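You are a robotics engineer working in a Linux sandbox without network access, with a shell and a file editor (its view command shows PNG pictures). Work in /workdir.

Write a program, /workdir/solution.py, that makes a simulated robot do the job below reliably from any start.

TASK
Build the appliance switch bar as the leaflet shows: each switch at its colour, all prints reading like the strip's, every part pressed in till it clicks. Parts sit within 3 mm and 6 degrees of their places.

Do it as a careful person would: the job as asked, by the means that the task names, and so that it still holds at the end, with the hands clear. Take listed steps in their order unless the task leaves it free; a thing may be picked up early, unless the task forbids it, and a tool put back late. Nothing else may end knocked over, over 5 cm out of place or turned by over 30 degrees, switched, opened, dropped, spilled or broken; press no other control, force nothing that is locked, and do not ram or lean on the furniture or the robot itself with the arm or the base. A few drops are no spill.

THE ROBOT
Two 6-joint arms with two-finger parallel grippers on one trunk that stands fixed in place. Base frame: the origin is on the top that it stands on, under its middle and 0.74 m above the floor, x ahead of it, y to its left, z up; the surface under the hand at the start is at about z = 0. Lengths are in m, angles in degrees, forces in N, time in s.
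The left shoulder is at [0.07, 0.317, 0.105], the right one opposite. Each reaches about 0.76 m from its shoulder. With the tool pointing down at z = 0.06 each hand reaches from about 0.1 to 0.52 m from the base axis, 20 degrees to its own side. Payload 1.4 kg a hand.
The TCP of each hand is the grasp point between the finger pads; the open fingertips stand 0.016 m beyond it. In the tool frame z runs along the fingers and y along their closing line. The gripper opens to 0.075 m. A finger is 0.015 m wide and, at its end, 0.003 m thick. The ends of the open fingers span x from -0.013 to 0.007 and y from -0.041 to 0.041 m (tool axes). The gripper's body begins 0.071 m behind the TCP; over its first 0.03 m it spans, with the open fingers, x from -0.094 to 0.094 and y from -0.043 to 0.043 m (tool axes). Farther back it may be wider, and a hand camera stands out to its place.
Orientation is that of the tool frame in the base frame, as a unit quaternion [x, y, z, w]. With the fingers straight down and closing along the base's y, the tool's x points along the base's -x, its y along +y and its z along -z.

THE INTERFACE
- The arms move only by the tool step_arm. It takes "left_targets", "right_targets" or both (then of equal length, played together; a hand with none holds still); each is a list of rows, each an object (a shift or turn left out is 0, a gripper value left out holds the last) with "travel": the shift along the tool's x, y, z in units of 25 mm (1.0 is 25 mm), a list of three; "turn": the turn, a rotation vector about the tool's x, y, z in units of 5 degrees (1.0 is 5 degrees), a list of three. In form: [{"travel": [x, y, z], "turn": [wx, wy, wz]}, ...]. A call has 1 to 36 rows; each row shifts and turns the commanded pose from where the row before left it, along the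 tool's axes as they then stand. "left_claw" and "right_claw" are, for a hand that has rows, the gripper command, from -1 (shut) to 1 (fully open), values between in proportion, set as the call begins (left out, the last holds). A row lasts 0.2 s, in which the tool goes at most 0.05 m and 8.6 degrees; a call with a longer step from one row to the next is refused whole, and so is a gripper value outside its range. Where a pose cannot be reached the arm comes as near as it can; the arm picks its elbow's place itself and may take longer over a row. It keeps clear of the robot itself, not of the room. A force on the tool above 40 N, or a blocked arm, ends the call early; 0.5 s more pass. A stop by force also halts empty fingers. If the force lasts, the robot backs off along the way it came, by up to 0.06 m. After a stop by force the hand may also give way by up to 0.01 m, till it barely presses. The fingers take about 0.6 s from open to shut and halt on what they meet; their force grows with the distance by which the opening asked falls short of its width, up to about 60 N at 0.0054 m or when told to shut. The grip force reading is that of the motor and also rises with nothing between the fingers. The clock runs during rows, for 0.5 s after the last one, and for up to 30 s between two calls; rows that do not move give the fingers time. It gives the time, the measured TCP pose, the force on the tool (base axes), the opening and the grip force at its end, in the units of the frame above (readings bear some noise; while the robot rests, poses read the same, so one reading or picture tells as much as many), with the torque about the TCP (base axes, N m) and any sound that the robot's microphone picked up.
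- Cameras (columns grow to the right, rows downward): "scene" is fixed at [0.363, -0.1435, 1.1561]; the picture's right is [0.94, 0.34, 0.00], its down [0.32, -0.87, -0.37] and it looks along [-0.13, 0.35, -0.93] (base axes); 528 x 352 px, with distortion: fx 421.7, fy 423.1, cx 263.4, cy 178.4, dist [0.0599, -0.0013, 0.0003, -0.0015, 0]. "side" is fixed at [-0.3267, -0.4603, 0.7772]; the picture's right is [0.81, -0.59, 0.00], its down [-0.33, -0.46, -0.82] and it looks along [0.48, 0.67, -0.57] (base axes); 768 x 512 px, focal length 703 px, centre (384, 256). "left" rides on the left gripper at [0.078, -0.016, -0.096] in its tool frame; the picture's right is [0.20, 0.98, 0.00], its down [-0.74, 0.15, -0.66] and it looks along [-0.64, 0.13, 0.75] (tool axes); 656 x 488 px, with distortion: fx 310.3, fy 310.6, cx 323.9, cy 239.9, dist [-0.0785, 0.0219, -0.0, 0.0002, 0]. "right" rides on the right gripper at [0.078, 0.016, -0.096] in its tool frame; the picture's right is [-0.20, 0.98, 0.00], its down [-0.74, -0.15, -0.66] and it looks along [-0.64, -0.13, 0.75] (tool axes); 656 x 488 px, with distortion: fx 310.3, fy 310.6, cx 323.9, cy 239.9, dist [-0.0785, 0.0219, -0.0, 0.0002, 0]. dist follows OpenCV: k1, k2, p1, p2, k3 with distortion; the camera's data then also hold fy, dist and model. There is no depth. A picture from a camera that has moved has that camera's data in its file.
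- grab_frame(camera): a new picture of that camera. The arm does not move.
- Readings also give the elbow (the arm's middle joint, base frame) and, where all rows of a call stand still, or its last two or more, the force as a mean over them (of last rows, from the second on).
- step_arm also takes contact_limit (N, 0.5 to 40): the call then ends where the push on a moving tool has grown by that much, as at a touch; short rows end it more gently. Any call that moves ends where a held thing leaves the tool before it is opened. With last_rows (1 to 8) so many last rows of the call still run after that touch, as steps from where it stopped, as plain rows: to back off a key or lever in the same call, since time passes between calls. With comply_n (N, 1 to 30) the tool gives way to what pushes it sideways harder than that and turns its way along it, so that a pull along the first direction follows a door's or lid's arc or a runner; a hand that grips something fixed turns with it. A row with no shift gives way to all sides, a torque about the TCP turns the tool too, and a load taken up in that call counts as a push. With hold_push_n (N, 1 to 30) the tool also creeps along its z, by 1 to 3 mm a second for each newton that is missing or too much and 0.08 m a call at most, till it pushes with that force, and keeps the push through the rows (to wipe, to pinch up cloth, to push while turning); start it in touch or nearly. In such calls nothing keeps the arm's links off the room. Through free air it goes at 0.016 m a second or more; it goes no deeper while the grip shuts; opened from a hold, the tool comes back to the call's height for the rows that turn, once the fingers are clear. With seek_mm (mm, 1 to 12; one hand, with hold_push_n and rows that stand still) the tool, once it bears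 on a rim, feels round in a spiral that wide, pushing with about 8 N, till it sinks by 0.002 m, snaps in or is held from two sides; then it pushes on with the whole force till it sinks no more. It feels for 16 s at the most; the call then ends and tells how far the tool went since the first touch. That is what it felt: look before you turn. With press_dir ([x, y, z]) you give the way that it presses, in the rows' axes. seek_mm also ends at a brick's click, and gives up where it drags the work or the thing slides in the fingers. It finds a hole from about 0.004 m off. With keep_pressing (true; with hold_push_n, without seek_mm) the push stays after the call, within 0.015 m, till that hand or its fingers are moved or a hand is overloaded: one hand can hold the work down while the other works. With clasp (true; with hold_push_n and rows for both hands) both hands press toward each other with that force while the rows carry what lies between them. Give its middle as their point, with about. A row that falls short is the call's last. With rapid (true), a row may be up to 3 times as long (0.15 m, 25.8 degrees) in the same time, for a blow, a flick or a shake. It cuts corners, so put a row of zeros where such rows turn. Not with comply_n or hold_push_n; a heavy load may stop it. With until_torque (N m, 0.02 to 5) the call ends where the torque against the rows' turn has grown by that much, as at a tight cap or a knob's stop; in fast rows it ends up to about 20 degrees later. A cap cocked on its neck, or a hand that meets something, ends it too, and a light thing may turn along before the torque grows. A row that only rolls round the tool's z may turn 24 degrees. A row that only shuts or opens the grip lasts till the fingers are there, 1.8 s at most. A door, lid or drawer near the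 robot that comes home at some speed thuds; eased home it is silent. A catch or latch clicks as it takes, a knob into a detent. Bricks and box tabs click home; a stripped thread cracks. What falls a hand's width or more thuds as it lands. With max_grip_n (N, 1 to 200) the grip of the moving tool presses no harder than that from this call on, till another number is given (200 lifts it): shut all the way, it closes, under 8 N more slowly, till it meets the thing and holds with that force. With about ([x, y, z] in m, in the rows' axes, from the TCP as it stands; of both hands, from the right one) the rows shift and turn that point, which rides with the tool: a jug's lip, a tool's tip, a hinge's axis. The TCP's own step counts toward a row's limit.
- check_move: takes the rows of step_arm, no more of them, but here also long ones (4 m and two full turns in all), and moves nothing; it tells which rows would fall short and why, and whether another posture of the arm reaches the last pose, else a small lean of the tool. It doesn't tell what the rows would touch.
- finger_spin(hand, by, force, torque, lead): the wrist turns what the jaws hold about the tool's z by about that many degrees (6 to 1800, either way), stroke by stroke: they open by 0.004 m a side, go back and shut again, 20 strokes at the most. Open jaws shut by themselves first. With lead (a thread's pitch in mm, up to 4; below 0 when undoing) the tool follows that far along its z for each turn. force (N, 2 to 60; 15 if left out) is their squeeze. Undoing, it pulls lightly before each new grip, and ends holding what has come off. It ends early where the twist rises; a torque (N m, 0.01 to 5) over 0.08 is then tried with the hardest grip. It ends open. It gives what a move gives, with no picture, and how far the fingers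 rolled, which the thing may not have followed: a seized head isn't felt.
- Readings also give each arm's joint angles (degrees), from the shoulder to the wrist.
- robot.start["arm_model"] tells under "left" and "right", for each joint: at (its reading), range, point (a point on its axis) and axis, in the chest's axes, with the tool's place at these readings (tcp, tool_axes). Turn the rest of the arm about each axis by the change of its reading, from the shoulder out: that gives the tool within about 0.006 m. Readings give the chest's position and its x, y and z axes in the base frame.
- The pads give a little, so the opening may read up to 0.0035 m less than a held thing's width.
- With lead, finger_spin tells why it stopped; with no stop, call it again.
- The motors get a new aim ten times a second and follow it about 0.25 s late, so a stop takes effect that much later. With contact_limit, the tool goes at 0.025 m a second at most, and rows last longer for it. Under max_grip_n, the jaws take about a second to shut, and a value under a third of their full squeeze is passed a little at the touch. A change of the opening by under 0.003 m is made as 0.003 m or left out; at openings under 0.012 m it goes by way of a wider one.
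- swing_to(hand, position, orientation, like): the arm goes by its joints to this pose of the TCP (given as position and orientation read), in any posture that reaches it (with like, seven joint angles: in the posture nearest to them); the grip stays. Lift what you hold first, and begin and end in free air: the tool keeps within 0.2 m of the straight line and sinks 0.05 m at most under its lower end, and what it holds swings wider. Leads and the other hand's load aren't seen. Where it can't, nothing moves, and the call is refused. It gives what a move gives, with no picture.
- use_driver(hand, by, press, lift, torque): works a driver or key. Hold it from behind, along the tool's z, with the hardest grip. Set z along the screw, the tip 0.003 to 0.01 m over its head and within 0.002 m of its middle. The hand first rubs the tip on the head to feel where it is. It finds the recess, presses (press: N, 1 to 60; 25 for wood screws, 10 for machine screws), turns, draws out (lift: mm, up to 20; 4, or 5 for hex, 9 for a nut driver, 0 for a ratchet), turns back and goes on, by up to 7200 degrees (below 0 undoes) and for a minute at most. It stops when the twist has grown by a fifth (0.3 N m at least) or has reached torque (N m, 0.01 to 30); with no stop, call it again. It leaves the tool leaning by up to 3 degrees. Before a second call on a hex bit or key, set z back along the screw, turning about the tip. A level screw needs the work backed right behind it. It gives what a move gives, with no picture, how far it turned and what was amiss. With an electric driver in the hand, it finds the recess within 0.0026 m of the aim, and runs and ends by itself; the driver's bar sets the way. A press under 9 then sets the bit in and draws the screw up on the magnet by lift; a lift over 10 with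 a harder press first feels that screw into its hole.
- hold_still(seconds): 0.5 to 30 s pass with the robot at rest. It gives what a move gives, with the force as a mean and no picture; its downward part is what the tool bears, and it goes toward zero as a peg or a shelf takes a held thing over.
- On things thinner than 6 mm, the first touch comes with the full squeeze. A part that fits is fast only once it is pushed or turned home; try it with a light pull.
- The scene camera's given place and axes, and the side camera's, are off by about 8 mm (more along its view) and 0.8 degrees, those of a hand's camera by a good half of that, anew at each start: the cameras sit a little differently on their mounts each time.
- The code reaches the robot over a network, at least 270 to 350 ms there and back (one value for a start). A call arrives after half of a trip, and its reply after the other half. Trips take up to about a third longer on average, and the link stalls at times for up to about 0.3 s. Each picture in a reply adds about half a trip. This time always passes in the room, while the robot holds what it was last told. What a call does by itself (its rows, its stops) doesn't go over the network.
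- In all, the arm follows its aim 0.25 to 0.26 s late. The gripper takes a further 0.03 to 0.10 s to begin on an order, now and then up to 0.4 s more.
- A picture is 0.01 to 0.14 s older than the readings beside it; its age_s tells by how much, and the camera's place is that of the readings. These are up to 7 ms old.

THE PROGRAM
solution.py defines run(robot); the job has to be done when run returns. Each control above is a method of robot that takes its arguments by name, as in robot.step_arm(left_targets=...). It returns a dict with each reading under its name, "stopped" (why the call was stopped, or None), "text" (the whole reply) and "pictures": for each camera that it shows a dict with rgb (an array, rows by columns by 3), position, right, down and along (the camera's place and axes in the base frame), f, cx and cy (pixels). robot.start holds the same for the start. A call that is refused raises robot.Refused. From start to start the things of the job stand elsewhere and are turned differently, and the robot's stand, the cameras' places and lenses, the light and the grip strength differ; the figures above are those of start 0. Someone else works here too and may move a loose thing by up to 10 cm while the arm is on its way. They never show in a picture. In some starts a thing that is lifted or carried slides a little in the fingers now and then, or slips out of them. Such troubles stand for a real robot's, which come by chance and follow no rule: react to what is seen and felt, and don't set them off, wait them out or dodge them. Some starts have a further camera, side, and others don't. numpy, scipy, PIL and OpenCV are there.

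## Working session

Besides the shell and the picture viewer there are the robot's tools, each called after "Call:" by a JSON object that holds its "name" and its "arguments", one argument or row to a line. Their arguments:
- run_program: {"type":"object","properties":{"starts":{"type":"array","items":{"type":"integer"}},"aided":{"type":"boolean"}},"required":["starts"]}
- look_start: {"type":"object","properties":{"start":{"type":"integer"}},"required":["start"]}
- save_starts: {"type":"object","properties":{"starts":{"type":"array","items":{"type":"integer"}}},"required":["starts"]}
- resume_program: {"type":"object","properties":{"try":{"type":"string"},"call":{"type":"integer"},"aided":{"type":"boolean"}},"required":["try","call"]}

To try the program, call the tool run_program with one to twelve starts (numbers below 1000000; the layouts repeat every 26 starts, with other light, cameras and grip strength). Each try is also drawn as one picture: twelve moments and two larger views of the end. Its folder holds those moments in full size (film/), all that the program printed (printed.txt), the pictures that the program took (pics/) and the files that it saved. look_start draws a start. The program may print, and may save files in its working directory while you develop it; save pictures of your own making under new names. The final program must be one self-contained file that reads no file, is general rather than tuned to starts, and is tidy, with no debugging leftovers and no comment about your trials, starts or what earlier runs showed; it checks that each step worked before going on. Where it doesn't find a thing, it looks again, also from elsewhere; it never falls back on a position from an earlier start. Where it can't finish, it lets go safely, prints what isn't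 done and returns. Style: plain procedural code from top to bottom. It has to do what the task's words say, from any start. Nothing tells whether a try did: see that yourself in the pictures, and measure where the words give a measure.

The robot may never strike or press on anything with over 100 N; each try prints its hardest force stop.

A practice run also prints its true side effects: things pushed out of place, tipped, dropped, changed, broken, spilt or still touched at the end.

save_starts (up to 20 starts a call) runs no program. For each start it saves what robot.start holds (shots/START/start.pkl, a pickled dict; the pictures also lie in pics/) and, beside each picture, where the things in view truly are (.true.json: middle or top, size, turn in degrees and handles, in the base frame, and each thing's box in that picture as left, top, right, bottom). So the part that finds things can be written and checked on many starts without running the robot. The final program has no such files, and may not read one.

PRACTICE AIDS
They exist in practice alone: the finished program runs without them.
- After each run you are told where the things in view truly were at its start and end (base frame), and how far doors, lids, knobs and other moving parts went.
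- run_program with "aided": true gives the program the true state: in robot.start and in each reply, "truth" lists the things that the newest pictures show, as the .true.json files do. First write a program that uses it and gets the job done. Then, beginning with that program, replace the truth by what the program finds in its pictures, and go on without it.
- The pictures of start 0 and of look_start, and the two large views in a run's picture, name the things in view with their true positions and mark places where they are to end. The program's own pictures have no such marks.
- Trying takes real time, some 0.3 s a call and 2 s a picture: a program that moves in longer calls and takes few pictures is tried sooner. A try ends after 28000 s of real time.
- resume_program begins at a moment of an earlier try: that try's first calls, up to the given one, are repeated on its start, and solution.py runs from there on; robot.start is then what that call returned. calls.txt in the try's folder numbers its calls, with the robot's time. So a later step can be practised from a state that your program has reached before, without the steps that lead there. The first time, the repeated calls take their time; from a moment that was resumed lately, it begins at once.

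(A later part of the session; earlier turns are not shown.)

Call:
{"name": "run_program", "arguments": {
  "starts": [323,349,375,239,265,250,276,257,258,249,291,302]
}}

```text
start 323: the program ran to its end; ended at 1232 s after 613 calls; force stops 0; side effects: none; picture: runs/056_start323/film.png
truly, at the start (base frame, m): cable grommet middle [0.351, -0.124, 0.008], turned -108.0 degrees; cable grommet middle [0.321, -0.008, 0.008], turned -79.0 degrees; grid frame middle [0.42, 0.465, 0.017], turned -90.0 degrees; red oven switch module middle [0.219, 0.095, 0.012], turned -127.0 degrees; blue fridge switch module middle [0.31, 0.601, 0.012], turned 63.0 degrees; green washer switch module middle [0.365, 0.47, 0.012], turned -128.0 degrees; yellow hood switch module middle [0.036, 0.628, 0.012], turned -68.0 degrees; fuse module middle [0.391, 0.702, 0.012], turned 146.0 degrees; fuse module middle [0.088, 0.546, 0.012], turned -8.0 degrees; fuse module middle [0.203, -0.067, 0.012], turned -92.0 degrees; fuse module middle [0.131, 0.387, 0.012], turned -63.0 degrees; clip-on face plate middle [0.42, 0.155, 0.017], turned -90.0 degrees; red tap valve middle [0.415, -0.25, 0.035], turned -90.0 degrees; cross handle middle [0.33, -0.265, 0.007], turned -100.0 degrees; blue tap valve middle [0.415, -0.18, 0.035], turned -90.0 degrees; spout bush middle [0.33, -0.175, 0.011], turned -90.0 degrees
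truly, at the end (base frame, m): cable grommet middle [0.285, 0.37, 0.024], turned 25.0 degrees; cable grommet middle [0.285, 0.25, 0.024], turned -35.0 degrees; grid frame middle [0.285, 0.31, 0.053], turned -90.0 degrees; red oven switch module middle [0.285, 0.401, 0.053], turned -90.0 degrees; blue fridge switch module middle [0.285, 0.349, 0.053], turned -90.0 degrees; green washer switch module middle [0.285, 0.297, 0.053], turned -90.0 degrees; yellow hood switch module middle [0.285, 0.245, 0.053], turned -90.0 degrees; fuse module middle [0.285, 0.271, 0.052], turned -90.0 degrees; fuse module middle [0.285, 0.375, 0.052], turned -90.0 degrees; fuse module middle [0.285, 0.219, 0.052], turned -90.0 degrees; fuse module middle [0.285, 0.323, 0.052], turned -90.0 degrees; clip-on face plate middle [0.285, 0.31, 0.062], turned -90.0 degrees; pillar base ring middle [0.245, -0.275, 0.004], turned -90.0 degrees; cross handle middle [0.33, -0.265, 0.007], turned -100.0 degrees; blue index button middle [0.245, -0.2, 0.008], turned -90.0 degrees; spout bush middle [0.33, -0.175, 0.011], turned -90.0 degrees
Trying again, as the arm was stopped: stopped in row 13 (left hand): the held thing left the tool; the commanded pose is now the measured one.
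Trying again, as no clear way for the arm.
Trying again, as no clear way for the arm.
Trying again, as no clear way for the arm.
Trying again, as no clear way for the arm.

start 349: the program ran to its end; ended at 1351 s after 643 calls; force stops 0; side effects: none; picture: runs/056_start349/film.png
truly, at the start (base frame, m): cable grommet middle [0.351, -0.124, 0.008], turned -108.0 degrees; cable grommet middle [0.321, -0.008, 0.008], turned -79.0 degrees; grid frame middle [0.42, 0.465, 0.017], turned -90.0 degrees; red oven switch module middle [0.219, 0.095, 0.012], turned -127.0 degrees; blue fridge switch module middle [0.31, 0.601, 0.012], turned 63.0 degrees; green washer switch module middle [0.365, 0.47, 0.012], turned -128.0 degrees; yellow hood switch module middle [0.036, 0.628, 0.012], turned -68.0 degrees; fuse module middle [0.391, 0.702, 0.012], turned 146.0 degrees; fuse module middle [0.088, 0.546, 0.012], turned -8.0 degrees; fuse module middle [0.203, -0.067, 0.012], turned -92.0 degrees; fuse module middle [0.131, 0.387, 0.012], turned -63.0 degrees; clip-on face plate middle [0.42, 0.155, 0.017], turned -90.0 degrees; red tap valve middle [0.415, -0.25, 0.035], turned -90.0 degrees; cross handle middle [0.33, -0.265, 0.007], turned -100.0 degrees; blue tap valve middle [0.415, -0.18, 0.035], turned -90.0 degrees; spout bush middle [0.33, -0.175, 0.011], turned -90.0 degrees
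truly, at the end (base frame, m): cable grommet middle [0.285, 0.37, 0.024], turned -63.0 degrees; cable grommet middle [0.285, 0.25, 0.024], turned -36.0 degrees; grid frame middle [0.285, 0.31, 0.053], turned -90.0 degrees; red oven switch module middle [0.285, 0.401, 0.053], turned -90.0 degrees; blue fridge switch module middle [0.285, 0.349, 0.053], turned -90.0 degrees; green washer switch module middle [0.285, 0.297, 0.053], turned -90.0 degrees; yellow hood switch module middle [0.285, 0.245, 0.053], turned -90.0 degrees; fuse module middle [0.285, 0.323, 0.052], turned -90.0 degrees; fuse module middle [0.285, 0.375, 0.052], turned -90.0 degrees; fuse module middle [0.285, 0.219, 0.052], turned -90.0 degrees; fuse module middle [0.285, 0.271, 0.052], turned -90.0 degrees; clip-on face plate middle [0.285, 0.31, 0.062], turned -90.0 degrees; pillar base ring middle [0.245, -0.275, 0.004], turned -90.0 degrees; cross handle middle [0.33, -0.265, 0.007], turned -100.0 degrees; blue index button middle [0.245, -0.2, 0.008], turned -90.0 degrees; spout bush middle [0.33, -0.175, 0.011], turned -90.0 degrees
Trying again, as the fingers did not get round the part.
Trying again, as the fingers did not get round the part.
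Trying again, as the fingers did not get round the part.
Trying again, as no clear way for the arm.
Trying again, as no clear way for the arm.
Trying again, as no clear way for the arm.
Trying again, as no clear way for the arm.
Trying again, as no clear way for the arm.
Trying again, as no clear way for the arm.
Trying again, as no clear way for the arm.
Trying again, as no clear way for the arm.
Trying again, as no clear way for the arm.
Trying again, as no clear way for the arm.
Trying again, as the fingers did not get behind the part.

start 375: the program ran to its end; ended at 1260 s after 607 calls; force stops 0; side effects: none; picture: runs/056_start375/film.png
truly, at the start (base frame, m): cable grommet middle [0.351, -0.124, 0.008], turned -108.0 degrees; cable grommet middle [0.321, -0.008, 0.008], turned -79.0 degrees; grid frame middle [0.42, 0.465, 0.017], turned -90.0 degrees; red oven switch module middle [0.219, 0.095, 0.012], turned -127.0 degrees; blue fridge switch module middle [0.31, 0.601, 0.012], turned 63.0 degrees; green washer switch module middle [0.365, 0.47, 0.012], turned -128.0 degrees; yellow hood switch module middle [0.036, 0.628, 0.012], turned -68.0 degrees; fuse module middle [0.391, 0.702, 0.012], turned 146.0 degrees; fuse module middle [0.088, 0.546, 0.012], turned -8.0 degrees; fuse module middle [0.203, -0.067, 0.012], turned -92.0 degrees; fuse module middle [0.131, 0.387, 0.012], turned -63.0 degrees; clip-on face plate middle [0.42, 0.155, 0.017], turned -90.0 degrees; red tap valve middle [0.415, -0.25, 0.035], turned -90.0 degrees; cross handle middle [0.33, -0.265, 0.007], turned -100.0 degrees; blue tap valve middle [0.415, -0.18, 0.035], turned -90.0 degrees; spout bush middle [0.33, -0.175, 0.011], turned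 -90.0 degrees
truly, at the end (base frame, m): cable grommet middle [0.285, 0.37, 0.024], turned 25.0 degrees; cable grommet middle [0.285, 0.25, 0.024], turned -35.0 degrees; grid frame middle [0.285, 0.31, 0.053], turned -90.0 degrees; red oven switch module middle [0.285, 0.401, 0.053], turned -90.0 degrees; blue fridge switch module middle [0.285, 0.349, 0.053], turned -90.0 degrees; green washer switch module middle [0.285, 0.297, 0.053], turned -90.0 degrees; yellow hood switch module middle [0.285, 0.245, 0.053], turned -90.0 degrees; fuse module middle [0.285, 0.323, 0.052], turned -90.0 degrees; fuse module middle [0.285, 0.375, 0.052], turned -90.0 degrees; fuse module middle [0.285, 0.219, 0.052], turned -90.0 degrees; fuse module middle [0.285, 0.271, 0.052], turned -90.0 degrees; clip-on face plate middle [0.285, 0.31, 0.062], turned -90.0 degrees; pillar base ring middle [0.245, -0.275, 0.004], turned -90.0 degrees; cross handle middle [0.33, -0.265, 0.007], turned -100.0 degrees; blue index button middle [0.245, -0.2, 0.008], turned -90.0 degrees; spout bush middle [0.33, -0.175, 0.011], turned -90.0 degrees
Trying again, as no clear way for the arm.
Trying again, as no clear way for the arm.
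Trying again, as no clear way for the arm.
Trying again, as no clear way for the arm.
Trying again, as no clear way for the arm.
Trying again, as no clear way for the arm.

start 239: the program ran to its end; ended at 1435 s after 694 calls; force stops 0; side effects: none; picture: runs/056_start239/film.png
truly, at the start (base frame, m): cable grommet middle [0.147, 0.09, 0.008], turned -5.0 degrees; cable grommet middle [0.09, -0.164, 0.008], turned -85.0 degrees; grid frame middle [0.42, 0.265, 0.017], turned -90.0 degrees; red oven switch module middle [0.103, 0.022, 0.012], turned -117.0 degrees; blue fridge switch module middle [0.211, 0.454, 0.012], turned 26.0 degrees; green washer switch module middle [0.126, 0.206, 0.012], turned 88.0 degrees; yellow hood switch module middle [0.262, 0.336, 0.012], turned -68.0 degrees; fuse module middle [0.359, 0.142, 0.012], turned -170.0 degrees; fuse module middle [0.333, 0.39, 0.012], turned 63.0 degrees; fuse module middle [0.426, -0.288, 0.012], turned 74.0 degrees; fuse module middle [0.21, 0.193, 0.012], turned -10.0 degrees; clip-on face plate middle [0.42, -0.045, 0.017], turned -90.0 degrees; blue tap valve middle [0.415, -0.38, 0.035], turned -90.0 degrees; spout bush middle [0.33, -0.375, 0.011], turned -90.0 degrees; valve shroud middle [0.255, -0.325, 0.017], turned -90.0 degrees; red tap valve middle [0.415, -0.45, 0.035], turned -90.0 degrees
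truly, at the end (base frame, m): cable grommet middle [0.285, 0.05, 0.024], turned 161.0 degrees; cable grommet middle [0.285, 0.17, 0.024], turned -130.0 degrees; grid frame middle [0.285, 0.11, 0.053], turned -90.0 degrees; red oven switch module middle [0.285, 0.201, 0.053], turned -90.0 degrees; blue fridge switch module middle [0.285, 0.149, 0.053], turned -90.0 degrees; green washer switch module middle [0.285, 0.097, 0.053], turned -90.0 degrees; yellow hood switch module middle [0.285, 0.045, 0.053], turned -90.0 degrees; fuse module middle [0.285, 0.071, 0.052], turned -90.0 degrees; fuse module middle [0.285, 0.123, 0.052], turned -90.0 degrees; fuse module middle [0.285, 0.019, 0.052], turned -91.0 degrees; fuse module middle [0.285, 0.175, 0.052], turned -90.0 degrees; clip-on face plate middle [0.285, 0.11, 0.062], turned -90.0 degrees; valve shroud middle [0.255, -0.325, 0.017], turned -90.0 degrees; spout bush middle [0.33, -0.375, 0.011], turned -90.0 degrees; blue index button middle [0.245, -0.4, 0.008], turned -90.0 degrees; blue tap valve middle [0.415, -0.38, 0.035], turned -90.0 degrees
Trying again, as the part did not get to its place.

start 265: the program ran to its end; ended at 1354 s after 658 calls; force stops 0; side effects: none; picture: runs/056_start265/film.png
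truly, at the start (base frame, m): cable grommet middle [0.147, 0.09, 0.008], turned -5.0 degrees; cable grommet middle [0.09, -0.164, 0.008], turned -85.0 degrees; grid frame middle [0.42, 0.265, 0.017], turned -90.0 degrees; red oven switch module middle [0.103, 0.022, 0.012], turned -117.0 degrees; blue fridge switch module middle [0.211, 0.454, 0.012], turned 26.0 degrees; green washer switch module middle [0.126, 0.206, 0.012], turned 88.0 degrees; yellow hood switch module middle [0.262, 0.336, 0.012], turned -68.0 degrees; fuse module middle [0.359, 0.142, 0.012], turned -170.0 degrees; fuse module middle [0.333, 0.39, 0.012], turned 63.0 degrees; fuse module middle [0.426, -0.288, 0.012], turned 74.0 degrees; fuse module middle [0.21, 0.193, 0.012], turned -10.0 degrees; clip-on face plate middle [0.42, -0.045, 0.017], turned -90.0 degrees; blue tap valve middle [0.415, -0.38, 0.035], turned -90.0 degrees; spout bush middle [0.33, -0.375, 0.011], turned -90.0 degrees; valve shroud middle [0.255, -0.325, 0.017], turned -90.0 degrees; red tap valve middle [0.415, -0.45, 0.035], turned -90.0 degrees
truly, at the end (base frame, m): cable grommet middle [0.285, 0.05, 0.024], turned 72.0 degrees; cable grommet middle [0.285, 0.17, 0.024], turned 156.0 degrees; grid frame middle [0.285, 0.11, 0.053], turned -90.0 degrees; red oven switch module middle [0.285, 0.201, 0.053], turned -90.0 degrees; blue fridge switch module middle [0.285, 0.149, 0.053], turned -90.0 degrees; green washer switch module middle [0.285, 0.097, 0.053], turned -90.0 degrees; yellow hood switch module middle [0.285, 0.045, 0.053], turned -90.0 degrees; fuse module middle [0.285, 0.123, 0.052], turned -90.0 degrees; fuse module middle [0.285, 0.175, 0.052], turned -90.0 degrees; fuse module middle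 [0.285, 0.071, 0.052], turned -90.0 degrees; fuse module middle [0.285, 0.019, 0.052], turned -90.0 degrees; clip-on face plate middle [0.285, 0.11, 0.062], turned -90.0 degrees; valve shroud middle [0.255, -0.325, 0.017], turned -90.0 degrees; spout bush middle [0.33, -0.375, 0.011], turned -90.0 degrees; blue index button middle [0.245, -0.4, 0.008], turned -90.0 degrees; blue tap valve middle [0.415, -0.38, 0.035], turned -90.0 degrees
Trying again, as the arm was stopped: stopped in row 6 (left hand): the held thing left the tool; the commanded pose is now the measured one.
Trying again, as the fingers did not get round the part.

start 250: the program ran to its end; ended at 1203 s after 602 calls; force stops 0; side effects: none; picture: runs/056_start250/film.png
truly, at the start (base frame, m): cable grommet middle [0.145, 0.23, 0.008], turned 62.0 degrees; cable grommet middle [0.211, 0.227, 0.008], turned 52.0 degrees; grid frame middle [0.42, 0.465, 0.017], turned -90.0 degrees; red oven switch module middle [0.084, 0.062, 0.012], turned 78.0 degrees; blue fridge switch module middle [0.275, 0.573, 0.012], turned 180.0 degrees; green washer switch module middle [0.394, 0.688, 0.012], turned -106.0 degrees; yellow hood switch module middle [0.189, 0.542, 0.012], turned -128.0 degrees; fuse module middle [0.166, 0.442, 0.012], turned -179.0 degrees; fuse module middle [0.183, 0.633, 0.012], turned 93.0 degrees; fuse module middle [0.435, -0.03, 0.012], turned -170.0 degrees; fuse module middle [0.285, 0.75, 0.012], turned 108.0 degrees; clip-on face plate middle [0.42, 0.155, 0.017], turned -90.0 degrees; red tap valve middle [0.415, -0.25, 0.035], turned -90.0 degrees; cross handle middle [0.33, -0.265, 0.007], turned -100.0 degrees; blue tap valve middle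 [0.415, -0.18, 0.035], turned -90.0 degrees; spout bush middle [0.33, -0.175, 0.011], turned -90.0 degrees
truly, at the end (base frame, m): cable grommet middle [0.285, 0.25, 0.024], turned 51.0 degrees; grid frame middle [0.285, 0.31, 0.053], turned -90.0 degrees; red oven switch module middle [0.285, 0.401, 0.053], turned -90.0 degrees; blue fridge switch module middle [0.285, 0.349, 0.053], turned -90.0 degrees; green washer switch module middle [0.285, 0.297, 0.053], turned -90.0 degrees; yellow hood switch module middle [0.285, 0.245, 0.053], turned -90.0 degrees; fuse module middle [0.285, 0.375, 0.052], turned -90.0 degrees; fuse module middle [0.285, 0.323, 0.052], turned -90.0 degrees; fuse module middle [0.285, 0.219, 0.052], turned -90.0 degrees; fuse module middle [0.285, 0.271, 0.052], turned -90.0 degrees; clip-on face plate middle [0.285, 0.31, 0.062], turned -90.0 degrees; pillar base ring middle [0.245, -0.275, 0.004], turned -90.0 degrees; cross handle middle [0.33, -0.265, 0.007], turned -100.0 degrees; blue index button middle [0.245, -0.2, 0.008], turned -90.0 degrees; spout bush middle [0.33, -0.175, 0.011], turned -90.0 degrees; red tap valve middle [0.415, -0.25, 0.035], turned -90.0 degrees

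start 276: the program ran to its end; ended at 1234 s after 602 calls; force stops 0; side effects: none; picture: runs/056_start276/film.png
truly, at the start (base frame, m): cable grommet middle [0.145, 0.23, 0.008], turned 62.0 degrees; cable grommet middle [0.211, 0.227, 0.008], turned 52.0 degrees; grid frame middle [0.42, 0.465, 0.017], turned -90.0 degrees; red oven switch module middle [0.084, 0.062, 0.012], turned 78.0 degrees; blue fridge switch module middle [0.275, 0.573, 0.012], turned 180.0 degrees; green washer switch module middle [0.394, 0.688, 0.012], turned -106.0 degrees; yellow hood switch module middle [0.189, 0.542, 0.012], turned -128.0 degrees; fuse module middle [0.166, 0.442, 0.012], turned -179.0 degrees; fuse module middle [0.183, 0.633, 0.012], turned 93.0 degrees; fuse module middle [0.435, -0.03, 0.012], turned -170.0 degrees; fuse module middle [0.285, 0.75, 0.012], turned 108.0 degrees; clip-on face plate middle [0.42, 0.155, 0.017], turned -90.0 degrees; red tap valve middle [0.415, -0.25, 0.035], turned -90.0 degrees; cross handle middle [0.33, -0.265, 0.007], turned -100.0 degrees; blue tap valve middle [0.415, -0.18, 0.035], turned -90.0 degrees; spout bush middle [0.33, -0.175, 0.011], turned -90.0 degrees
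truly, at the end (base frame, m): cable grommet middle [0.285, 0.37, 0.024], turned 63.0 degrees; cable grommet middle [0.285, 0.25, 0.024], turned 50.0 degrees; grid frame middle [0.285, 0.31, 0.053], turned -90.0 degrees; red oven switch module middle [0.285, 0.401, 0.053], turned -90.0 degrees; blue fridge switch module middle [0.285, 0.349, 0.053], turned -90.0 degrees; green washer switch module middle [0.285, 0.297, 0.053], turned -90.0 degrees; yellow hood switch module middle [0.285, 0.245, 0.053], turned -90.0 degrees; fuse module middle [0.285, 0.375, 0.052], turned -90.0 degrees; fuse module middle [0.285, 0.323, 0.052], turned -90.0 degrees; fuse module middle [0.285, 0.219, 0.052], turned -90.0 degrees; fuse module middle [0.285, 0.271, 0.052], turned -90.0 degrees; clip-on face plate middle [0.285, 0.31, 0.062], turned -90.0 degrees; pillar base ring middle [0.245, -0.275, 0.004], turned -90.0 degrees; cross handle middle [0.33, -0.265, 0.007], turned -100.0 degrees; blue index button middle [0.245, -0.2, 0.008], turned -90.0 degrees; spout bush middle [0.33, -0.175, 0.011], turned -90.0 degrees

start 257: the program ran to its end; ended at 1292 s after 639 calls; force stops 0; side effects: none; picture: runs/056_start257/film.png
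truly, at the start (base frame, m): cable grommet middle [0.13, 0.156, 0.008], turned 106.0 degrees; cable grommet middle [0.208, 0.163, 0.008], turned -177.0 degrees; grid frame middle [0.42, 0.465, 0.017], turned -90.0 degrees; red oven switch module middle [0.2, 0.039, 0.012], turned 72.0 degrees; blue fridge switch module middle [0.156, 0.263, 0.012], turned 30.0 degrees; green washer switch module middle [0.198, 0.353, 0.012], turned -84.0 degrees; yellow hood switch module middle [0.358, 0.693, 0.012], turned -165.0 degrees; fuse module middle [0.311, 0.548, 0.012], turned -12.0 degrees; fuse module middle [0.211, 0.453, 0.012], turned -83.0 degrees; fuse module middle [0.286, 0.071, 0.012], turned -97.0 degrees; fuse module middle [0.139, 0.576, 0.012], turned -169.0 degrees; clip-on face plate middle [0.421, 0.156, 0.017], turned -90.0 degrees; red tap valve middle [0.415, -0.25, 0.035], turned -90.0 degrees; cross handle middle [0.33, -0.265, 0.007], turned -100.0 degrees; blue tap valve middle [0.415, -0.18, 0.035], turned -90.0 degrees; spout bush middle [0.33, -0.175, 0.011], turned -90.0 degrees
truly, at the end (base frame, m): cable grommet middle [0.285, 0.37, 0.024], turned 135.0 degrees; cable grommet middle [0.285, 0.25, 0.024], turned -177.0 degrees; grid frame middle [0.285, 0.31, 0.053], turned -90.0 degrees; red oven switch module middle [0.285, 0.401, 0.053], turned -90.0 degrees; blue fridge switch module middle [0.285, 0.349, 0.053], turned -90.0 degrees; green washer switch module middle [0.285, 0.297, 0.053], turned -90.0 degrees; yellow hood switch module middle [0.285, 0.245, 0.053], turned -90.0 degrees; fuse module middle [0.285, 0.375, 0.052], turned -90.0 degrees; fuse module middle [0.285, 0.323, 0.052], turned -90.0 degrees; fuse module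 middle [0.285, 0.219, 0.052], turned -90.0 degrees; fuse module middle [0.285, 0.271, 0.052], turned -90.0 degrees; clip-on face plate middle [0.285, 0.31, 0.062], turned -90.0 degrees; pillar base ring middle [0.245, -0.275, 0.004], turned -90.0 degrees; cross handle middle [0.33, -0.265, 0.007], turned -100.0 degrees; blue index button middle [0.245, -0.2, 0.008], turned -90.0 degrees; spout bush middle [0.33, -0.175, 0.011], turned -90.0 degrees
Trying again, as no clear way for the arm.

start 258: the program ran to its end; ended at 1201 s after 590 calls; force stops 0; side effects: none; picture: runs/056_start258/film.png
truly, at the start (base frame, m): cable grommet middle [0.298, 0.06, 0.008], turned -101.0 degrees; cable grommet middle [0.186, 0.153, 0.008], turned -163.0 degrees; grid frame middle [0.42, 0.465, 0.017], turned -90.0 degrees; red oven switch module middle [0.146, 0.052, 0.012], turned 70.0 degrees; blue fridge switch module middle [0.149, 0.295, 0.012], turned 1.0 degrees; green washer switch module middle [0.362, 0.427, 0.012], turned -165.0 degrees; yellow hood switch module middle [0.295, 0.541, 0.012], turned -76.0 degrees; fuse module middle [0.057, 0.494, 0.012], turned -155.0 degrees; fuse module middle [0.133, 0.407, 0.012], turned -166.0 degrees; fuse module middle [0.126, -0.081, 0.012], turned 10.0 degrees; fuse module middle [0.315, 0.648, 0.012], turned 19.0 degrees; clip-on face plate middle [0.42, 0.155, 0.017], turned -90.0 degrees; red tap valve middle [0.415, -0.25, 0.035], turned -90.0 degrees; cross handle middle [0.33, -0.265, 0.007], turned -100.0 degrees; blue tap valve middle [0.415, -0.18, 0.035], turned -90.0 degrees; spout bush middle [0.33, -0.175, 0.011], turned -90.0 degrees
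truly, at the end (base frame, m): cable grommet middle [0.285, 0.37, 0.024], turned -56.0 degrees; cable grommet middle [0.285, 0.25, 0.024], turned -104.0 degrees; grid frame middle [0.285, 0.31, 0.053], turned -90.0 degrees; red oven switch module middle [0.285, 0.401, 0.053], turned -90.0 degrees; blue fridge switch module middle [0.285, 0.349, 0.053], turned -90.0 degrees; green washer switch module middle [0.285, 0.297, 0.053], turned -90.0 degrees; yellow hood switch module middle [0.285, 0.245, 0.053], turned -90.0 degrees; fuse module middle [0.285, 0.375, 0.052], turned -90.0 degrees; fuse module middle [0.285, 0.323, 0.052], turned -90.0 degrees; fuse module middle [0.285, 0.219, 0.052], turned -90.0 degrees; fuse module middle [0.285, 0.271, 0.052], turned -90.0 degrees; clip-on face plate middle [0.285, 0.31, 0.062], turned -90.0 degrees; pillar base ring middle [0.245, -0.275, 0.004], turned -90.0 degrees; cross handle middle [0.33, -0.265, 0.007], turned -100.0 degrees; blue index button middle [0.245, -0.2, 0.008], turned -90.0 degrees; spout bush middle [0.33, -0.175, 0.011], turned -90.0 degrees

start 249: the program ran to its end; ended at 1287 s after 607 calls; force stops 0; side effects: none; picture: runs/056_start249/film.png
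truly, at the start (base frame, m): cable grommet middle [0.228, -0.212, 0.008], turned -10.0 degrees; cable grommet middle [0.212, -0.131, 0.008], turned -151.0 degrees; grid frame middle [0.37, 0.315, 0.017], turned -90.0 degrees; red oven switch module middle [0.157, 0.05, 0.012], turned 24.0 degrees; blue fridge switch module middle [0.211, 0.503, 0.012], turned -143.0 degrees; green washer switch module middle [0.067, 0.535, 0.012], turned 3.0 degrees; yellow hood switch module middle [0.324, 0.551, 0.012], turned 64.0 degrees; fuse module middle [0.311, 0.143, 0.012], turned -5.0 degrees; fuse module middle [0.127, 0.526, 0.012], turned 84.0 degrees; fuse module middle [0.122, -0.076, 0.012], turned -6.0 degrees; fuse module middle [0.104, 0.428, 0.012], turned -148.0 degrees; clip-on face plate middle [0.37, 0.005, 0.017], turned -90.0 degrees; blue tap valve middle [0.365, -0.33, 0.035], turned -90.0 degrees; red tap valve middle [0.365, -0.4, 0.035], turned -90.0 degrees; spout bush middle [0.28, -0.325, 0.011], turned -90.0 degrees; leaflet middle [0.534, 0.425, 0.133], turned -90.0 degrees
truly, at the end (base frame, m): cable grommet middle [0.235, 0.22, 0.024], turned 66.0 degrees; cable grommet middle [0.235, 0.1, 0.024], turned -92.0 degrees; grid frame middle [0.235, 0.16, 0.053], turned -90.0 degrees; red oven switch module middle [0.235, 0.251, 0.053], turned -90.0 degrees; blue fridge switch module middle [0.235, 0.199, 0.053], turned -90.0 degrees; green washer switch module middle [0.235, 0.147, 0.053], turned -90.0 degrees; yellow hood switch module middle [0.235, 0.095, 0.053], turned -90.0 degrees; fuse module middle [0.235, 0.069, 0.052], turned -90.0 degrees; fuse module middle [0.235, 0.173, 0.052], turned -90.0 degrees; fuse module middle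 [0.235, 0.121, 0.052], turned -90.0 degrees; fuse module middle [0.235, 0.225, 0.052], turned -90.0 degrees; clip-on face plate middle [0.235, 0.16, 0.062], turned -90.0 degrees; spout bush middle [0.28, -0.325, 0.011], turned -90.0 degrees; valve shroud middle [0.205, -0.275, 0.017], turned -90.0 degrees; blue tap valve middle [0.365, -0.33, 0.035], turned -90.0 degrees; blue index button middle [0.195, -0.35, 0.008], turned -90.0 degrees
Trying again, as the arm was stopped: stopped in row 7 (left hand): the held thing left the tool; the commanded pose is now the measured one.

start 291: the program ran to its end; ended at 1363 s after 655 calls; force stops 0; side effects: none; picture: runs/056_start291/film.png
truly, at the start (base frame, m): cable grommet middle [0.147, 0.09, 0.008], turned -5.0 degrees; cable grommet middle [0.09, -0.164, 0.008], turned -85.0 degrees; grid frame middle [0.42, 0.265, 0.017], turned -90.0 degrees; red oven switch module middle [0.103, 0.022, 0.012], turned -117.0 degrees; blue fridge switch module middle [0.211, 0.454, 0.012], turned 26.0 degrees; green washer switch module middle [0.126, 0.206, 0.012], turned 88.0 degrees; yellow hood switch module middle [0.262, 0.336, 0.012], turned -68.0 degrees; fuse module middle [0.359, 0.142, 0.012], turned -170.0 degrees; fuse module middle [0.333, 0.39, 0.012], turned 63.0 degrees; fuse module middle [0.426, -0.288, 0.012], turned 74.0 degrees; fuse module middle [0.21, 0.193, 0.012], turned -10.0 degrees; clip-on face plate middle [0.42, -0.045, 0.017], turned -90.0 degrees; blue tap valve middle [0.415, -0.38, 0.035], turned -90.0 degrees; spout bush middle [0.33, -0.375, 0.011], turned -90.0 degrees; valve shroud middle [0.255, -0.325, 0.017], turned -90.0 degrees; red tap valve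 middle [0.415, -0.45, 0.035], turned -90.0 degrees
truly, at the end (base frame, m): cable grommet middle [0.285, 0.05, 0.024], turned 161.0 degrees; cable grommet middle [0.285, 0.17, 0.024], turned 18.0 degrees; grid frame middle [0.285, 0.11, 0.053], turned -90.0 degrees; red oven switch module middle [0.285, 0.201, 0.053], turned -90.0 degrees; blue fridge switch module middle [0.285, 0.149, 0.053], turned -90.0 degrees; green washer switch module middle [0.285, 0.097, 0.053], turned -90.0 degrees; yellow hood switch module middle [0.285, 0.045, 0.053], turned -90.0 degrees; fuse module middle [0.285, 0.123, 0.052], turned -90.0 degrees; fuse module middle [0.285, 0.175, 0.052], turned -90.0 degrees; fuse module middle [0.285, 0.071, 0.052], turned -90.0 degrees; fuse module middle [0.285, 0.019, 0.052], turned -90.0 degrees; clip-on face plate middle [0.285, 0.11, 0.062], turned -90.0 degrees; valve shroud middle [0.255, -0.325, 0.017], turned -90.0 degrees; spout bush middle [0.33, -0.375, 0.011], turned -90.0 degrees; blue index button middle [0.245, -0.4, 0.008], turned -90.0 degrees; blue tap valve middle [0.415, -0.38, 0.035], turned -90.0 degrees
Trying again, as no clear way for the arm.
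Trying again, as no clear way for the arm.

start 302: the program ran to its end; ended at 1238 s after 622 calls; force stops 0; side effects: none; picture: runs/056_start302/film.png
truly, at the start (base frame, m): cable grommet middle [0.145, 0.23, 0.008], turned 62.0 degrees; cable grommet middle [0.211, 0.227, 0.008], turned 52.0 degrees; grid frame middle [0.42, 0.465, 0.017], turned -90.0 degrees; red oven switch module middle [0.084, 0.062, 0.012], turned 78.0 degrees; blue fridge switch module middle [0.275, 0.573, 0.012], turned 180.0 degrees; green washer switch module middle [0.394, 0.688, 0.012], turned -106.0 degrees; yellow hood switch module middle [0.189, 0.542, 0.012], turned -128.0 degrees; fuse module middle [0.166, 0.442, 0.012], turned -179.0 degrees; fuse module middle [0.183, 0.633, 0.012], turned 93.0 degrees; fuse module middle [0.435, -0.03, 0.012], turned -170.0 degrees; fuse module middle [0.285, 0.75, 0.012], turned 108.0 degrees; clip-on face plate middle [0.42, 0.155, 0.017], turned -90.0 degrees; red tap valve middle [0.415, -0.25, 0.035], turned -90.0 degrees; cross handle middle [0.33, -0.265, 0.007], turned -100.0 degrees; blue tap valve middle [0.415, -0.18, 0.035], turned -90.0 degrees; spout bush middle [0.33, -0.175, 0.011], turned -90.0 degrees
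truly, at the end (base frame, m): cable grommet middle [0.285, 0.37, 0.024], turned 63.0 degrees; cable grommet middle [0.285, 0.25, 0.024], turned 51.0 degrees; grid frame middle [0.285, 0.31, 0.053], turned -90.0 degrees; red oven switch module middle [0.285, 0.401, 0.053], turned -90.0 degrees; blue fridge switch module middle [0.285, 0.349, 0.053], turned -90.0 degrees; green washer switch module middle [0.285, 0.297, 0.053], turned -90.0 degrees; yellow hood switch module middle [0.285, 0.245, 0.053], turned -90.0 degrees; fuse module middle [0.285, 0.375, 0.052], turned -90.0 degrees; fuse module middle [0.285, 0.323, 0.052], turned -90.0 degrees; fuse module middle [0.285, 0.219, 0.052], turned -90.0 degrees; fuse module middle [0.285, 0.271, 0.052], turned -90.0 degrees; clip-on face plate middle [0.285, 0.31, 0.062], turned -90.0 degrees; pillar base ring middle [0.245, -0.275, 0.004], turned -90.0 degrees; cross handle middle [0.33, -0.265, 0.007], turned -100.0 degrees; blue index button middle [0.245, -0.2, 0.008], turned -90.0 degrees; spout bush middle [0.33, -0.175, 0.011], turned -90.0 degrees
Trying again, as the part did not get to its place.
```

```bash
cd /workdir; rm -rf src_056; cp -r src src_056; python sm.py 056 | cut -c5-620; grep -hE "PICK|SHOVE|REFUSED|TROUBLE|NOGRASP|FITTED|arrive|REPLY.*(block|reach)" runs/056_start349/dev.txt | awk '/FITTED/{n++} n>=3' | grep -vE "FITTED" | cut -c1-150 | grep -B2 -A1 -E "TROUBLE" | head -70
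```

```text
start239 .GRO .lost@22 .GRO? press@35 .GRI ...GRE ...!did not get to its pla@59 .YEL ..RED ...BLU ...FUS ...FUS ....FUS ....FUS .PLA  real time 846 cpu 78 mem 238 
start249 .GRO ..GRO .!slip@31 .GRI ....BLU ..RED ..GRE ..YEL ..FUS ..FUS ....FUS ....FUS .PLA  real time 772 cpu 76 mem 267 
start250 .GRO .recons .b GRO .GRI ...BLU ......YEL ....GRE ....RED ..FUS ..FUS ..FUS ....FUS .PLA  real time 714 cpu 56 mem 256 
start257 .GRO .GRO .GRI .!no clear way for arm@33 ..RED shove@44 ...BLU ....POP@67 GRE? press@68 ......YEL ....FUS ..FUS ..FUS ..FUS .PLA  real time 756 cpu 69 mem 227 
start258 .GRO .GRO .GRI ...GRE ...YEL nograsp@48 .....RED shove@62 lost@64 ....BLU .FUS ...FUS ..FUS ....FUS .PLA  real time 719 cpu 56 mem 257 
start265 .GRO .GRO .GRI ...GRE .lost@44 ...YEL ...BLU ....RED ...FUS ...!slip@95 .FUS ...FUS ...FUS .!fingers did not get ro@124 .seek@128 PLA  real time 804 cpu 74 mem 271 
start276 .GRO .GRO .GRI ......BLU ..YEL ....GRE ....RED ..FUS ..FUS ..FUS ...FUS .PLA  real time 757 cpu 58 mem 231 
start291 .GRO ..GRO .GRI .!no clear way for arm@38 ..RED ...YEL ...BLU .!no clear way for arm@71 ..GRE ...FUS ...FUS ....FUS ....FUS .PLA  real time 808 cpu 74 mem 253 
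start302 .GRO .GRO .GRI .....YEL ....BLU ...!did not get to its pla@69 .GRE ....RED ..FUS ..FUS ..FUS ....FUS .PLA  real time 739 cpu 61 mem 261 
start323 .GRO .GRO .GRI ...BLU ..!slip@48 ...RED ....b GRE ....YEL .!no clear way for arm@85 ..FUS ..FUS .!no clear way for arm@100 .!no clear way for arm@100 .!no clear way for arm@100 shove@100 lost@102 ..FUS ....FUS .PLA  real time 763 cpu 71 mem 249 
start349 .GRO .GRO? .GRI .!fingers did not get ro@29 ...RED .!fingers did not get ro@41 .!fingers did not get ro@42 ..!no clear way for arm@45 ...GRE ...BLU .....YEL .FUS ..FUS ...FUS .!no clear way for arm@106 .!no clear way for arm@106 .!no clear way for arm@106 shove@106 !no clear way for arm@106 .!no clear way for arm@106 shove@106 !no clear way for arm@106 .!no clear way for arm@109 .!no clear way for arm@109 .!no clear way for arm@109 shovex2@109 !fingers did not get be@111 shove@111 lost@113 ..FUS .PLA  real time 797 cpu 92 mem 223 
start375 .GRO .lost@27 recons .GRO .GRI ...GRE .lost@47 ..BLU ...RED ......YEL .FUS .!no clear way for arm@88 ..FUS .!no clear way for arm@95 .!no clear way for arm@95 .!no clear way for arm@95 shove@95 !no clear way for arm@95 ....FUS .!no clear way for arm@106 shove@106 lost@108 ..FUS .PLA  real time 756 cpu 74 mem 232 
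[127 238s v28] PICK blue at [-287.8   23.7   12.2] left cost 0 from [ 0.7 -0.   0.7] x [-0.7  0.   0.7]
[132 249s v29]   arrive [ 9.4  2.8 11.5] dq [ 0.1 -2.4 -1.1  4.2  3.1 -0.1] q [ 46.   2. 131.   7.  -9. -13.] gap [-5.8] [-4.4, -2.5, 13.2]
[132 249s v29] TROUBLE the fingers did not get round the part
[135 254s v29] PICK red at [212.4 -62.4  12.1] left cost 0 from [ 1.  -0.   0.1] x [-0.1  0.   1. ]
--
[187 372s v40] PICK blue at [-288.1   23.1   12.1] left cost 0 from [ 0.7 -0.   0.7] x [-0.7  0.   0.7]
[192 384s v41]   arrive [ 9.4  0.8 10.6] dq [ 0.3 -2.6 -0.6  3.7  3.3  0.4] q [ 46.   2. 131.   7.  -9. -12.] gap [-5.3] [-4.8, -3.0, 13.5]
[192 384s v41] TROUBLE the fingers did not get round the part
[195 389s v41] PICK blue at [-288.5   23.1   12.2] left cost 0 from [ 0.7 -0.   0.7] x [-0.7  0.   0.7]
[199 398s v42]   arrive [10.1  1.4 11.4] dq [ 0.2 -2.7 -0.7  4.   3.3  0.2] q [ 46.   2. 131.   7.  -9. -13.] gap [-6.4] [-4.4, -1.4, 13.9]
[199 398s v42] TROUBLE the fingers did not get round the part
[202 403s v42] PICK module at [-164.6   82.8   12.3] left cost 0 from [ 1.  -0.   0.1] x [ 0.1  0.  -1. ]
--
[217 436s v45] PICK module at [ -82.1 -157.5   12.2] left cost 8 from [ 0.7 -0.   0.7] x [ 0.7  0.  -0.7]
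[219 437s v45]   REFUSED [ 88.  11. 133.  70.  16. -24.] goal [ 90.   8. 125.  82.  15. -23.]
[219 437s v45] TROUBLE no clear way for the arm
[222 443s v45] PICK module at [-219.8    0.2   12.4] left cost 0 from [ 0.7 -0.   0.7] x [-0.7  0.   0.7]
--
[519 1087s v106] PICK fuse at [ -80.6 -157.3   12.5] left cost 8 from [ 1.  -0.   0.1] x [ 0.1  0.  -1. ]
[521 1090s v106]   REFUSED [ 68. -27. 143.  66.  -1. -49.] goal [ 68. -29. 137.  74.  -1. -49.]
[521 1090s v106] TROUBLE no clear way for the arm
[522 1091s v106] PICK fuse at [ -80.6 -157.3   12.5] left cost 8 from [ 1.  -0.  -0.1] x [-0.1  0.  -1. ]
[523 1091s v106]   REFUSED [ 57. -35. 144.  67.  -9. -60.] goal [ 56. -35. 139.  74.  -9. -61.]
[523 1091s v106] TROUBLE no clear way for the arm
[524 1095s v106] PICK fuse at [ -80.6 -157.3   12.5] left cost 8 from [ 1.  -0.   0.3] x [ 0.3  0.  -1. ]
[525 1095s v106]   REFUSED [ 76. -19. 140.  67.   5. -41.] goal [ 76. -20. 134.  75.   5. -40.]
[525 1095s v106] TROUBLE no clear way for the arm
[526 1099s v106] SHOVE fuse [ -80.6 -157.3   12.5] left [-30.8  38.1   0. ]
[528 1104s v106]   REFUSED [ 50. -22. 139.  81.  11.  89.] goal [ 51. -22. 137.  84.  11.  90.]
[528 1104s v106] TROUBLE no clear way for the arm
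[529 1106s v106] PICK fuse at [ -80.6 -157.3   12.5] left cost 8 from [ 0.8 -0.   0.5] x [ 0.5  0.  -0.8]
[531 1110s v106]   REFUSED [ 85.   1. 137.  67.  13. -29.] goal [ 86.  -2. 128.  79.  12. -28.]
[531 1110s v106] TROUBLE no clear way for the arm
[532 1112s v106] SHOVE fuse [ -80.6 -157.3   12.5] left [-33.7  49.7   0. ]
[534 1117s v106]   REFUSED [ 54. -14. 138.  76. -10. -48.] goal [ 54. -15. 135.  80. -10. -48.]
[534 1117s v106] TROUBLE no clear way for the arm
[545 1133s v109] PICK module at [ -81.9 -155.7   12.1] left cost 8 from [ 1.  -0.  -0.2] x [-0.2  0.  -1. ]
[547 1136s v109]   REFUSED [ 43. -38. 141.  73. -18. -73.] goal [ 43. -38. 140.  75. -18. -74.]
[547 1136s v109] TROUBLE no clear way for the arm
[548 1137s v109] PICK module at [ -81.9 -155.7   12.1] left cost 8 from [ 1.  -0.   0.1] x [-0.1  0.   1. ]
[549 1137s v109]   REFUSED [ 32. -37. 142.  78.  -0.  95.] goal [ 32. -38. 141.  79.  -0.  95.]
[549 1137s v109] TROUBLE no clear way for the arm
[550 1140s v109] PICK module at [ -81.9 -155.7   12.1] left cost 8 from [ 0.9 -0.  -0.4] x [-0.4  0.  -0.9]
[551 1140s v109]   REFUSED [ 27. -36. 140.  79. -26. -87.] goal [ 26. -37. 141.  79. -27. -91.]
[551 1140s v109] TROUBLE no clear way for the arm
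[552 1143s v109] SHOVE module [ -81.9 -155.7   12.1] left [-36.3  33.    0. ]
[556 1152s v110] SHOVE fuse [ -81.5 -155.4   10.8] left [-37.6  31.4   0. ]
[560 1164s v111]   REPLY step_arm None | ["left hand out of reach, approached as far as the arm can: row 10 (row 10: the arm would meet the robot's bo
[560 1168s v111] TROUBLE the fingers did not get behind the part
[564 1174s v111] SHOVE fuse [ -82.9 -158.    11.1] left [-42.2  24.9   0. ]
```

```bash
cd /workdir; ls; wc -l src/*; cat fin.py; cat mk.sh; cat fn.sh
```

```text
__pycache__
_e.py
_final.py
_rs.py
a1.py
a2.py
a3.py
a4.py
a5.py
c1.py
c2.py
c3.py
c4.py
cal.pkl
campass.pkl
chk.py
d1.py
d2.py
d3.py
d4.py
d5.py
d6.py
d7.py
d8.py
dev.py
dev_c3.py
dr.py
droptab.pkl
dv.py
e1.py
e2.py
e3.py
e4.py
e5.py
e6.py
e7.py
ed.py
ef.py
en.py
faces.pkl
fin.py
final_052.py
fing.pkl
fn.sh
g1.py
g10.py
g11.py
g2.py
g3.py
g4.py
g5.py
g6.py
g7.py
g8.py
g9.py
k1.py
k116.pkl
kin0.py
lg.sh
lint.py
m1.py
m10.py
m11.py
m2.py
m3.py
m4.py
m4.txt
m5.py
m6.py
m7.py
m8.py
m9.py
mem.py
mk.sh
modfit.pkl
mods.pkl
mont.py
mp.py
o0.txt
o1.txt
o2.txt
p1.py
p2.py
p3.py
p4.py
pb.py
pb2.pkl
pb2.py
pb3.py
pb4.py
pb5.py
pb6.py
pg.py
pics
pr1.py
pv.py
pz.py
q.py
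q1.py
q2.py
q3.py
ref2.pkl
refused.pkl
rf.py
rf2.py
rf3.pkl
rf3.py
rf4.py
rs.py
runs
scan2.pkl
seed.py
selfb.pkl
seqs.pkl
shots
slides.pkl
sm.py
solution.py
src
src_020
src_029
src_034
src_036
src_038
src_042
src_047
src_048
src_049
src_051
src_054
src_056
start0
t1.py
t10.py
t11.py
t12.py
t13.py
t14.py
t15.py
t16.py
t17.py
t18.py
t19.py
t2.py
t20.py
t21.py
t22.py
t23.py
t24.py
t25.py
t26.py
t27.py
t28.py
t29.py
t3.py
t30.py
t31.py
t32.py
t33.py
t34.py
t35.py
t36.py
t37.py
t38.py
t39.py
t4.py
t40.py
t41.py
t42.py
t43.py
t44.py
t45.py
t46.py
t47.py
t48.py
t5.py
t6.py
t7.py
t8.py
t9.py
tr.py
v
why.py
x1.py
x10.py
x11.py
x12.py
x2.py
x3.py
x4.py
x5.py
x6.py
x7.py
x8.py
x9.py
y1.py
y10.py
y11.py
y12.py
y13.py
y14.py
y15.py
y16.py
y17.py
y18.py
y19.py
y2.py
y20.py
y21.py
y22.py
y23.py
y24.py
y25.py
y26.py
y3.py
y4.py
y5.py
y6.py
y7.py
y8.py
y9.py
   253 src/1_geometry.py
   395 src/2_arm.py
   565 src/3_vision.py
   157 src/4_search.py
   210 src/5_planning.py
   261 src/6_handling.py
   172 src/7_job.py
  2013 total
# fin.py [out]: the sources without the debugging calls
import ast,glob,sys,re
s=''.join(open(f).read() for f in sorted(glob.glob('src/[1-9]*.py')))
L=s.split('\n'); drop=set()
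for n in ast.walk(ast.parse(s)):
    if isinstance(n,ast.Expr) and isinstance(n.value,ast.Call) and getattr(n.value.func,'id','') in('dbg','_parts'):
        drop|=set(range(n.lineno-1,n.end_lineno))
s='\n'.join(l for k,l in enumerate(L) if k not in drop)
t=ast.parse(s)
for n in ast.walk(t):
    if isinstance(n,ast.ExceptHandler) and n.name and not any(isinstance(m,ast.Name) and m.id==n.name for m in ast.walk(n)):
        L=s.split('\n'); L[n.lineno-1]=L[n.lineno-1].replace(' as '+n.name,''); s='\n'.join(L)
assert 'dbg' not in s and '_parts(' not in s
open(sys.argv[1] if sys.argv[1:] else 'solution.py','w').write(s); compile(s,'s','exec')
print(s.count('\n'),'lines; longest',max(map(len,s.split('\n'))), 'over 130:', sum(len(l)>130 for l in s.split('\n')))
#!/bin/bash
# mk.sh [extra files]: builds solution.py with the development hooks
cat src/[1-9]*.py "$@" dev.py > solution.py && python -m py_compile solution.py && wc -l solution.py
f () 
{ 
    awk -v a=$2 -v b=$3 '{ if (match($0,/ v[0-9]+\]/)) { v=substr($0,RSTART+2,RLENGTH-3)+0; if (v>=a && v<=b) print } }' runs/$1/dev.txt | grep -vE "${4:-look|   part}" | cut -c1-${5:-120}
}
```

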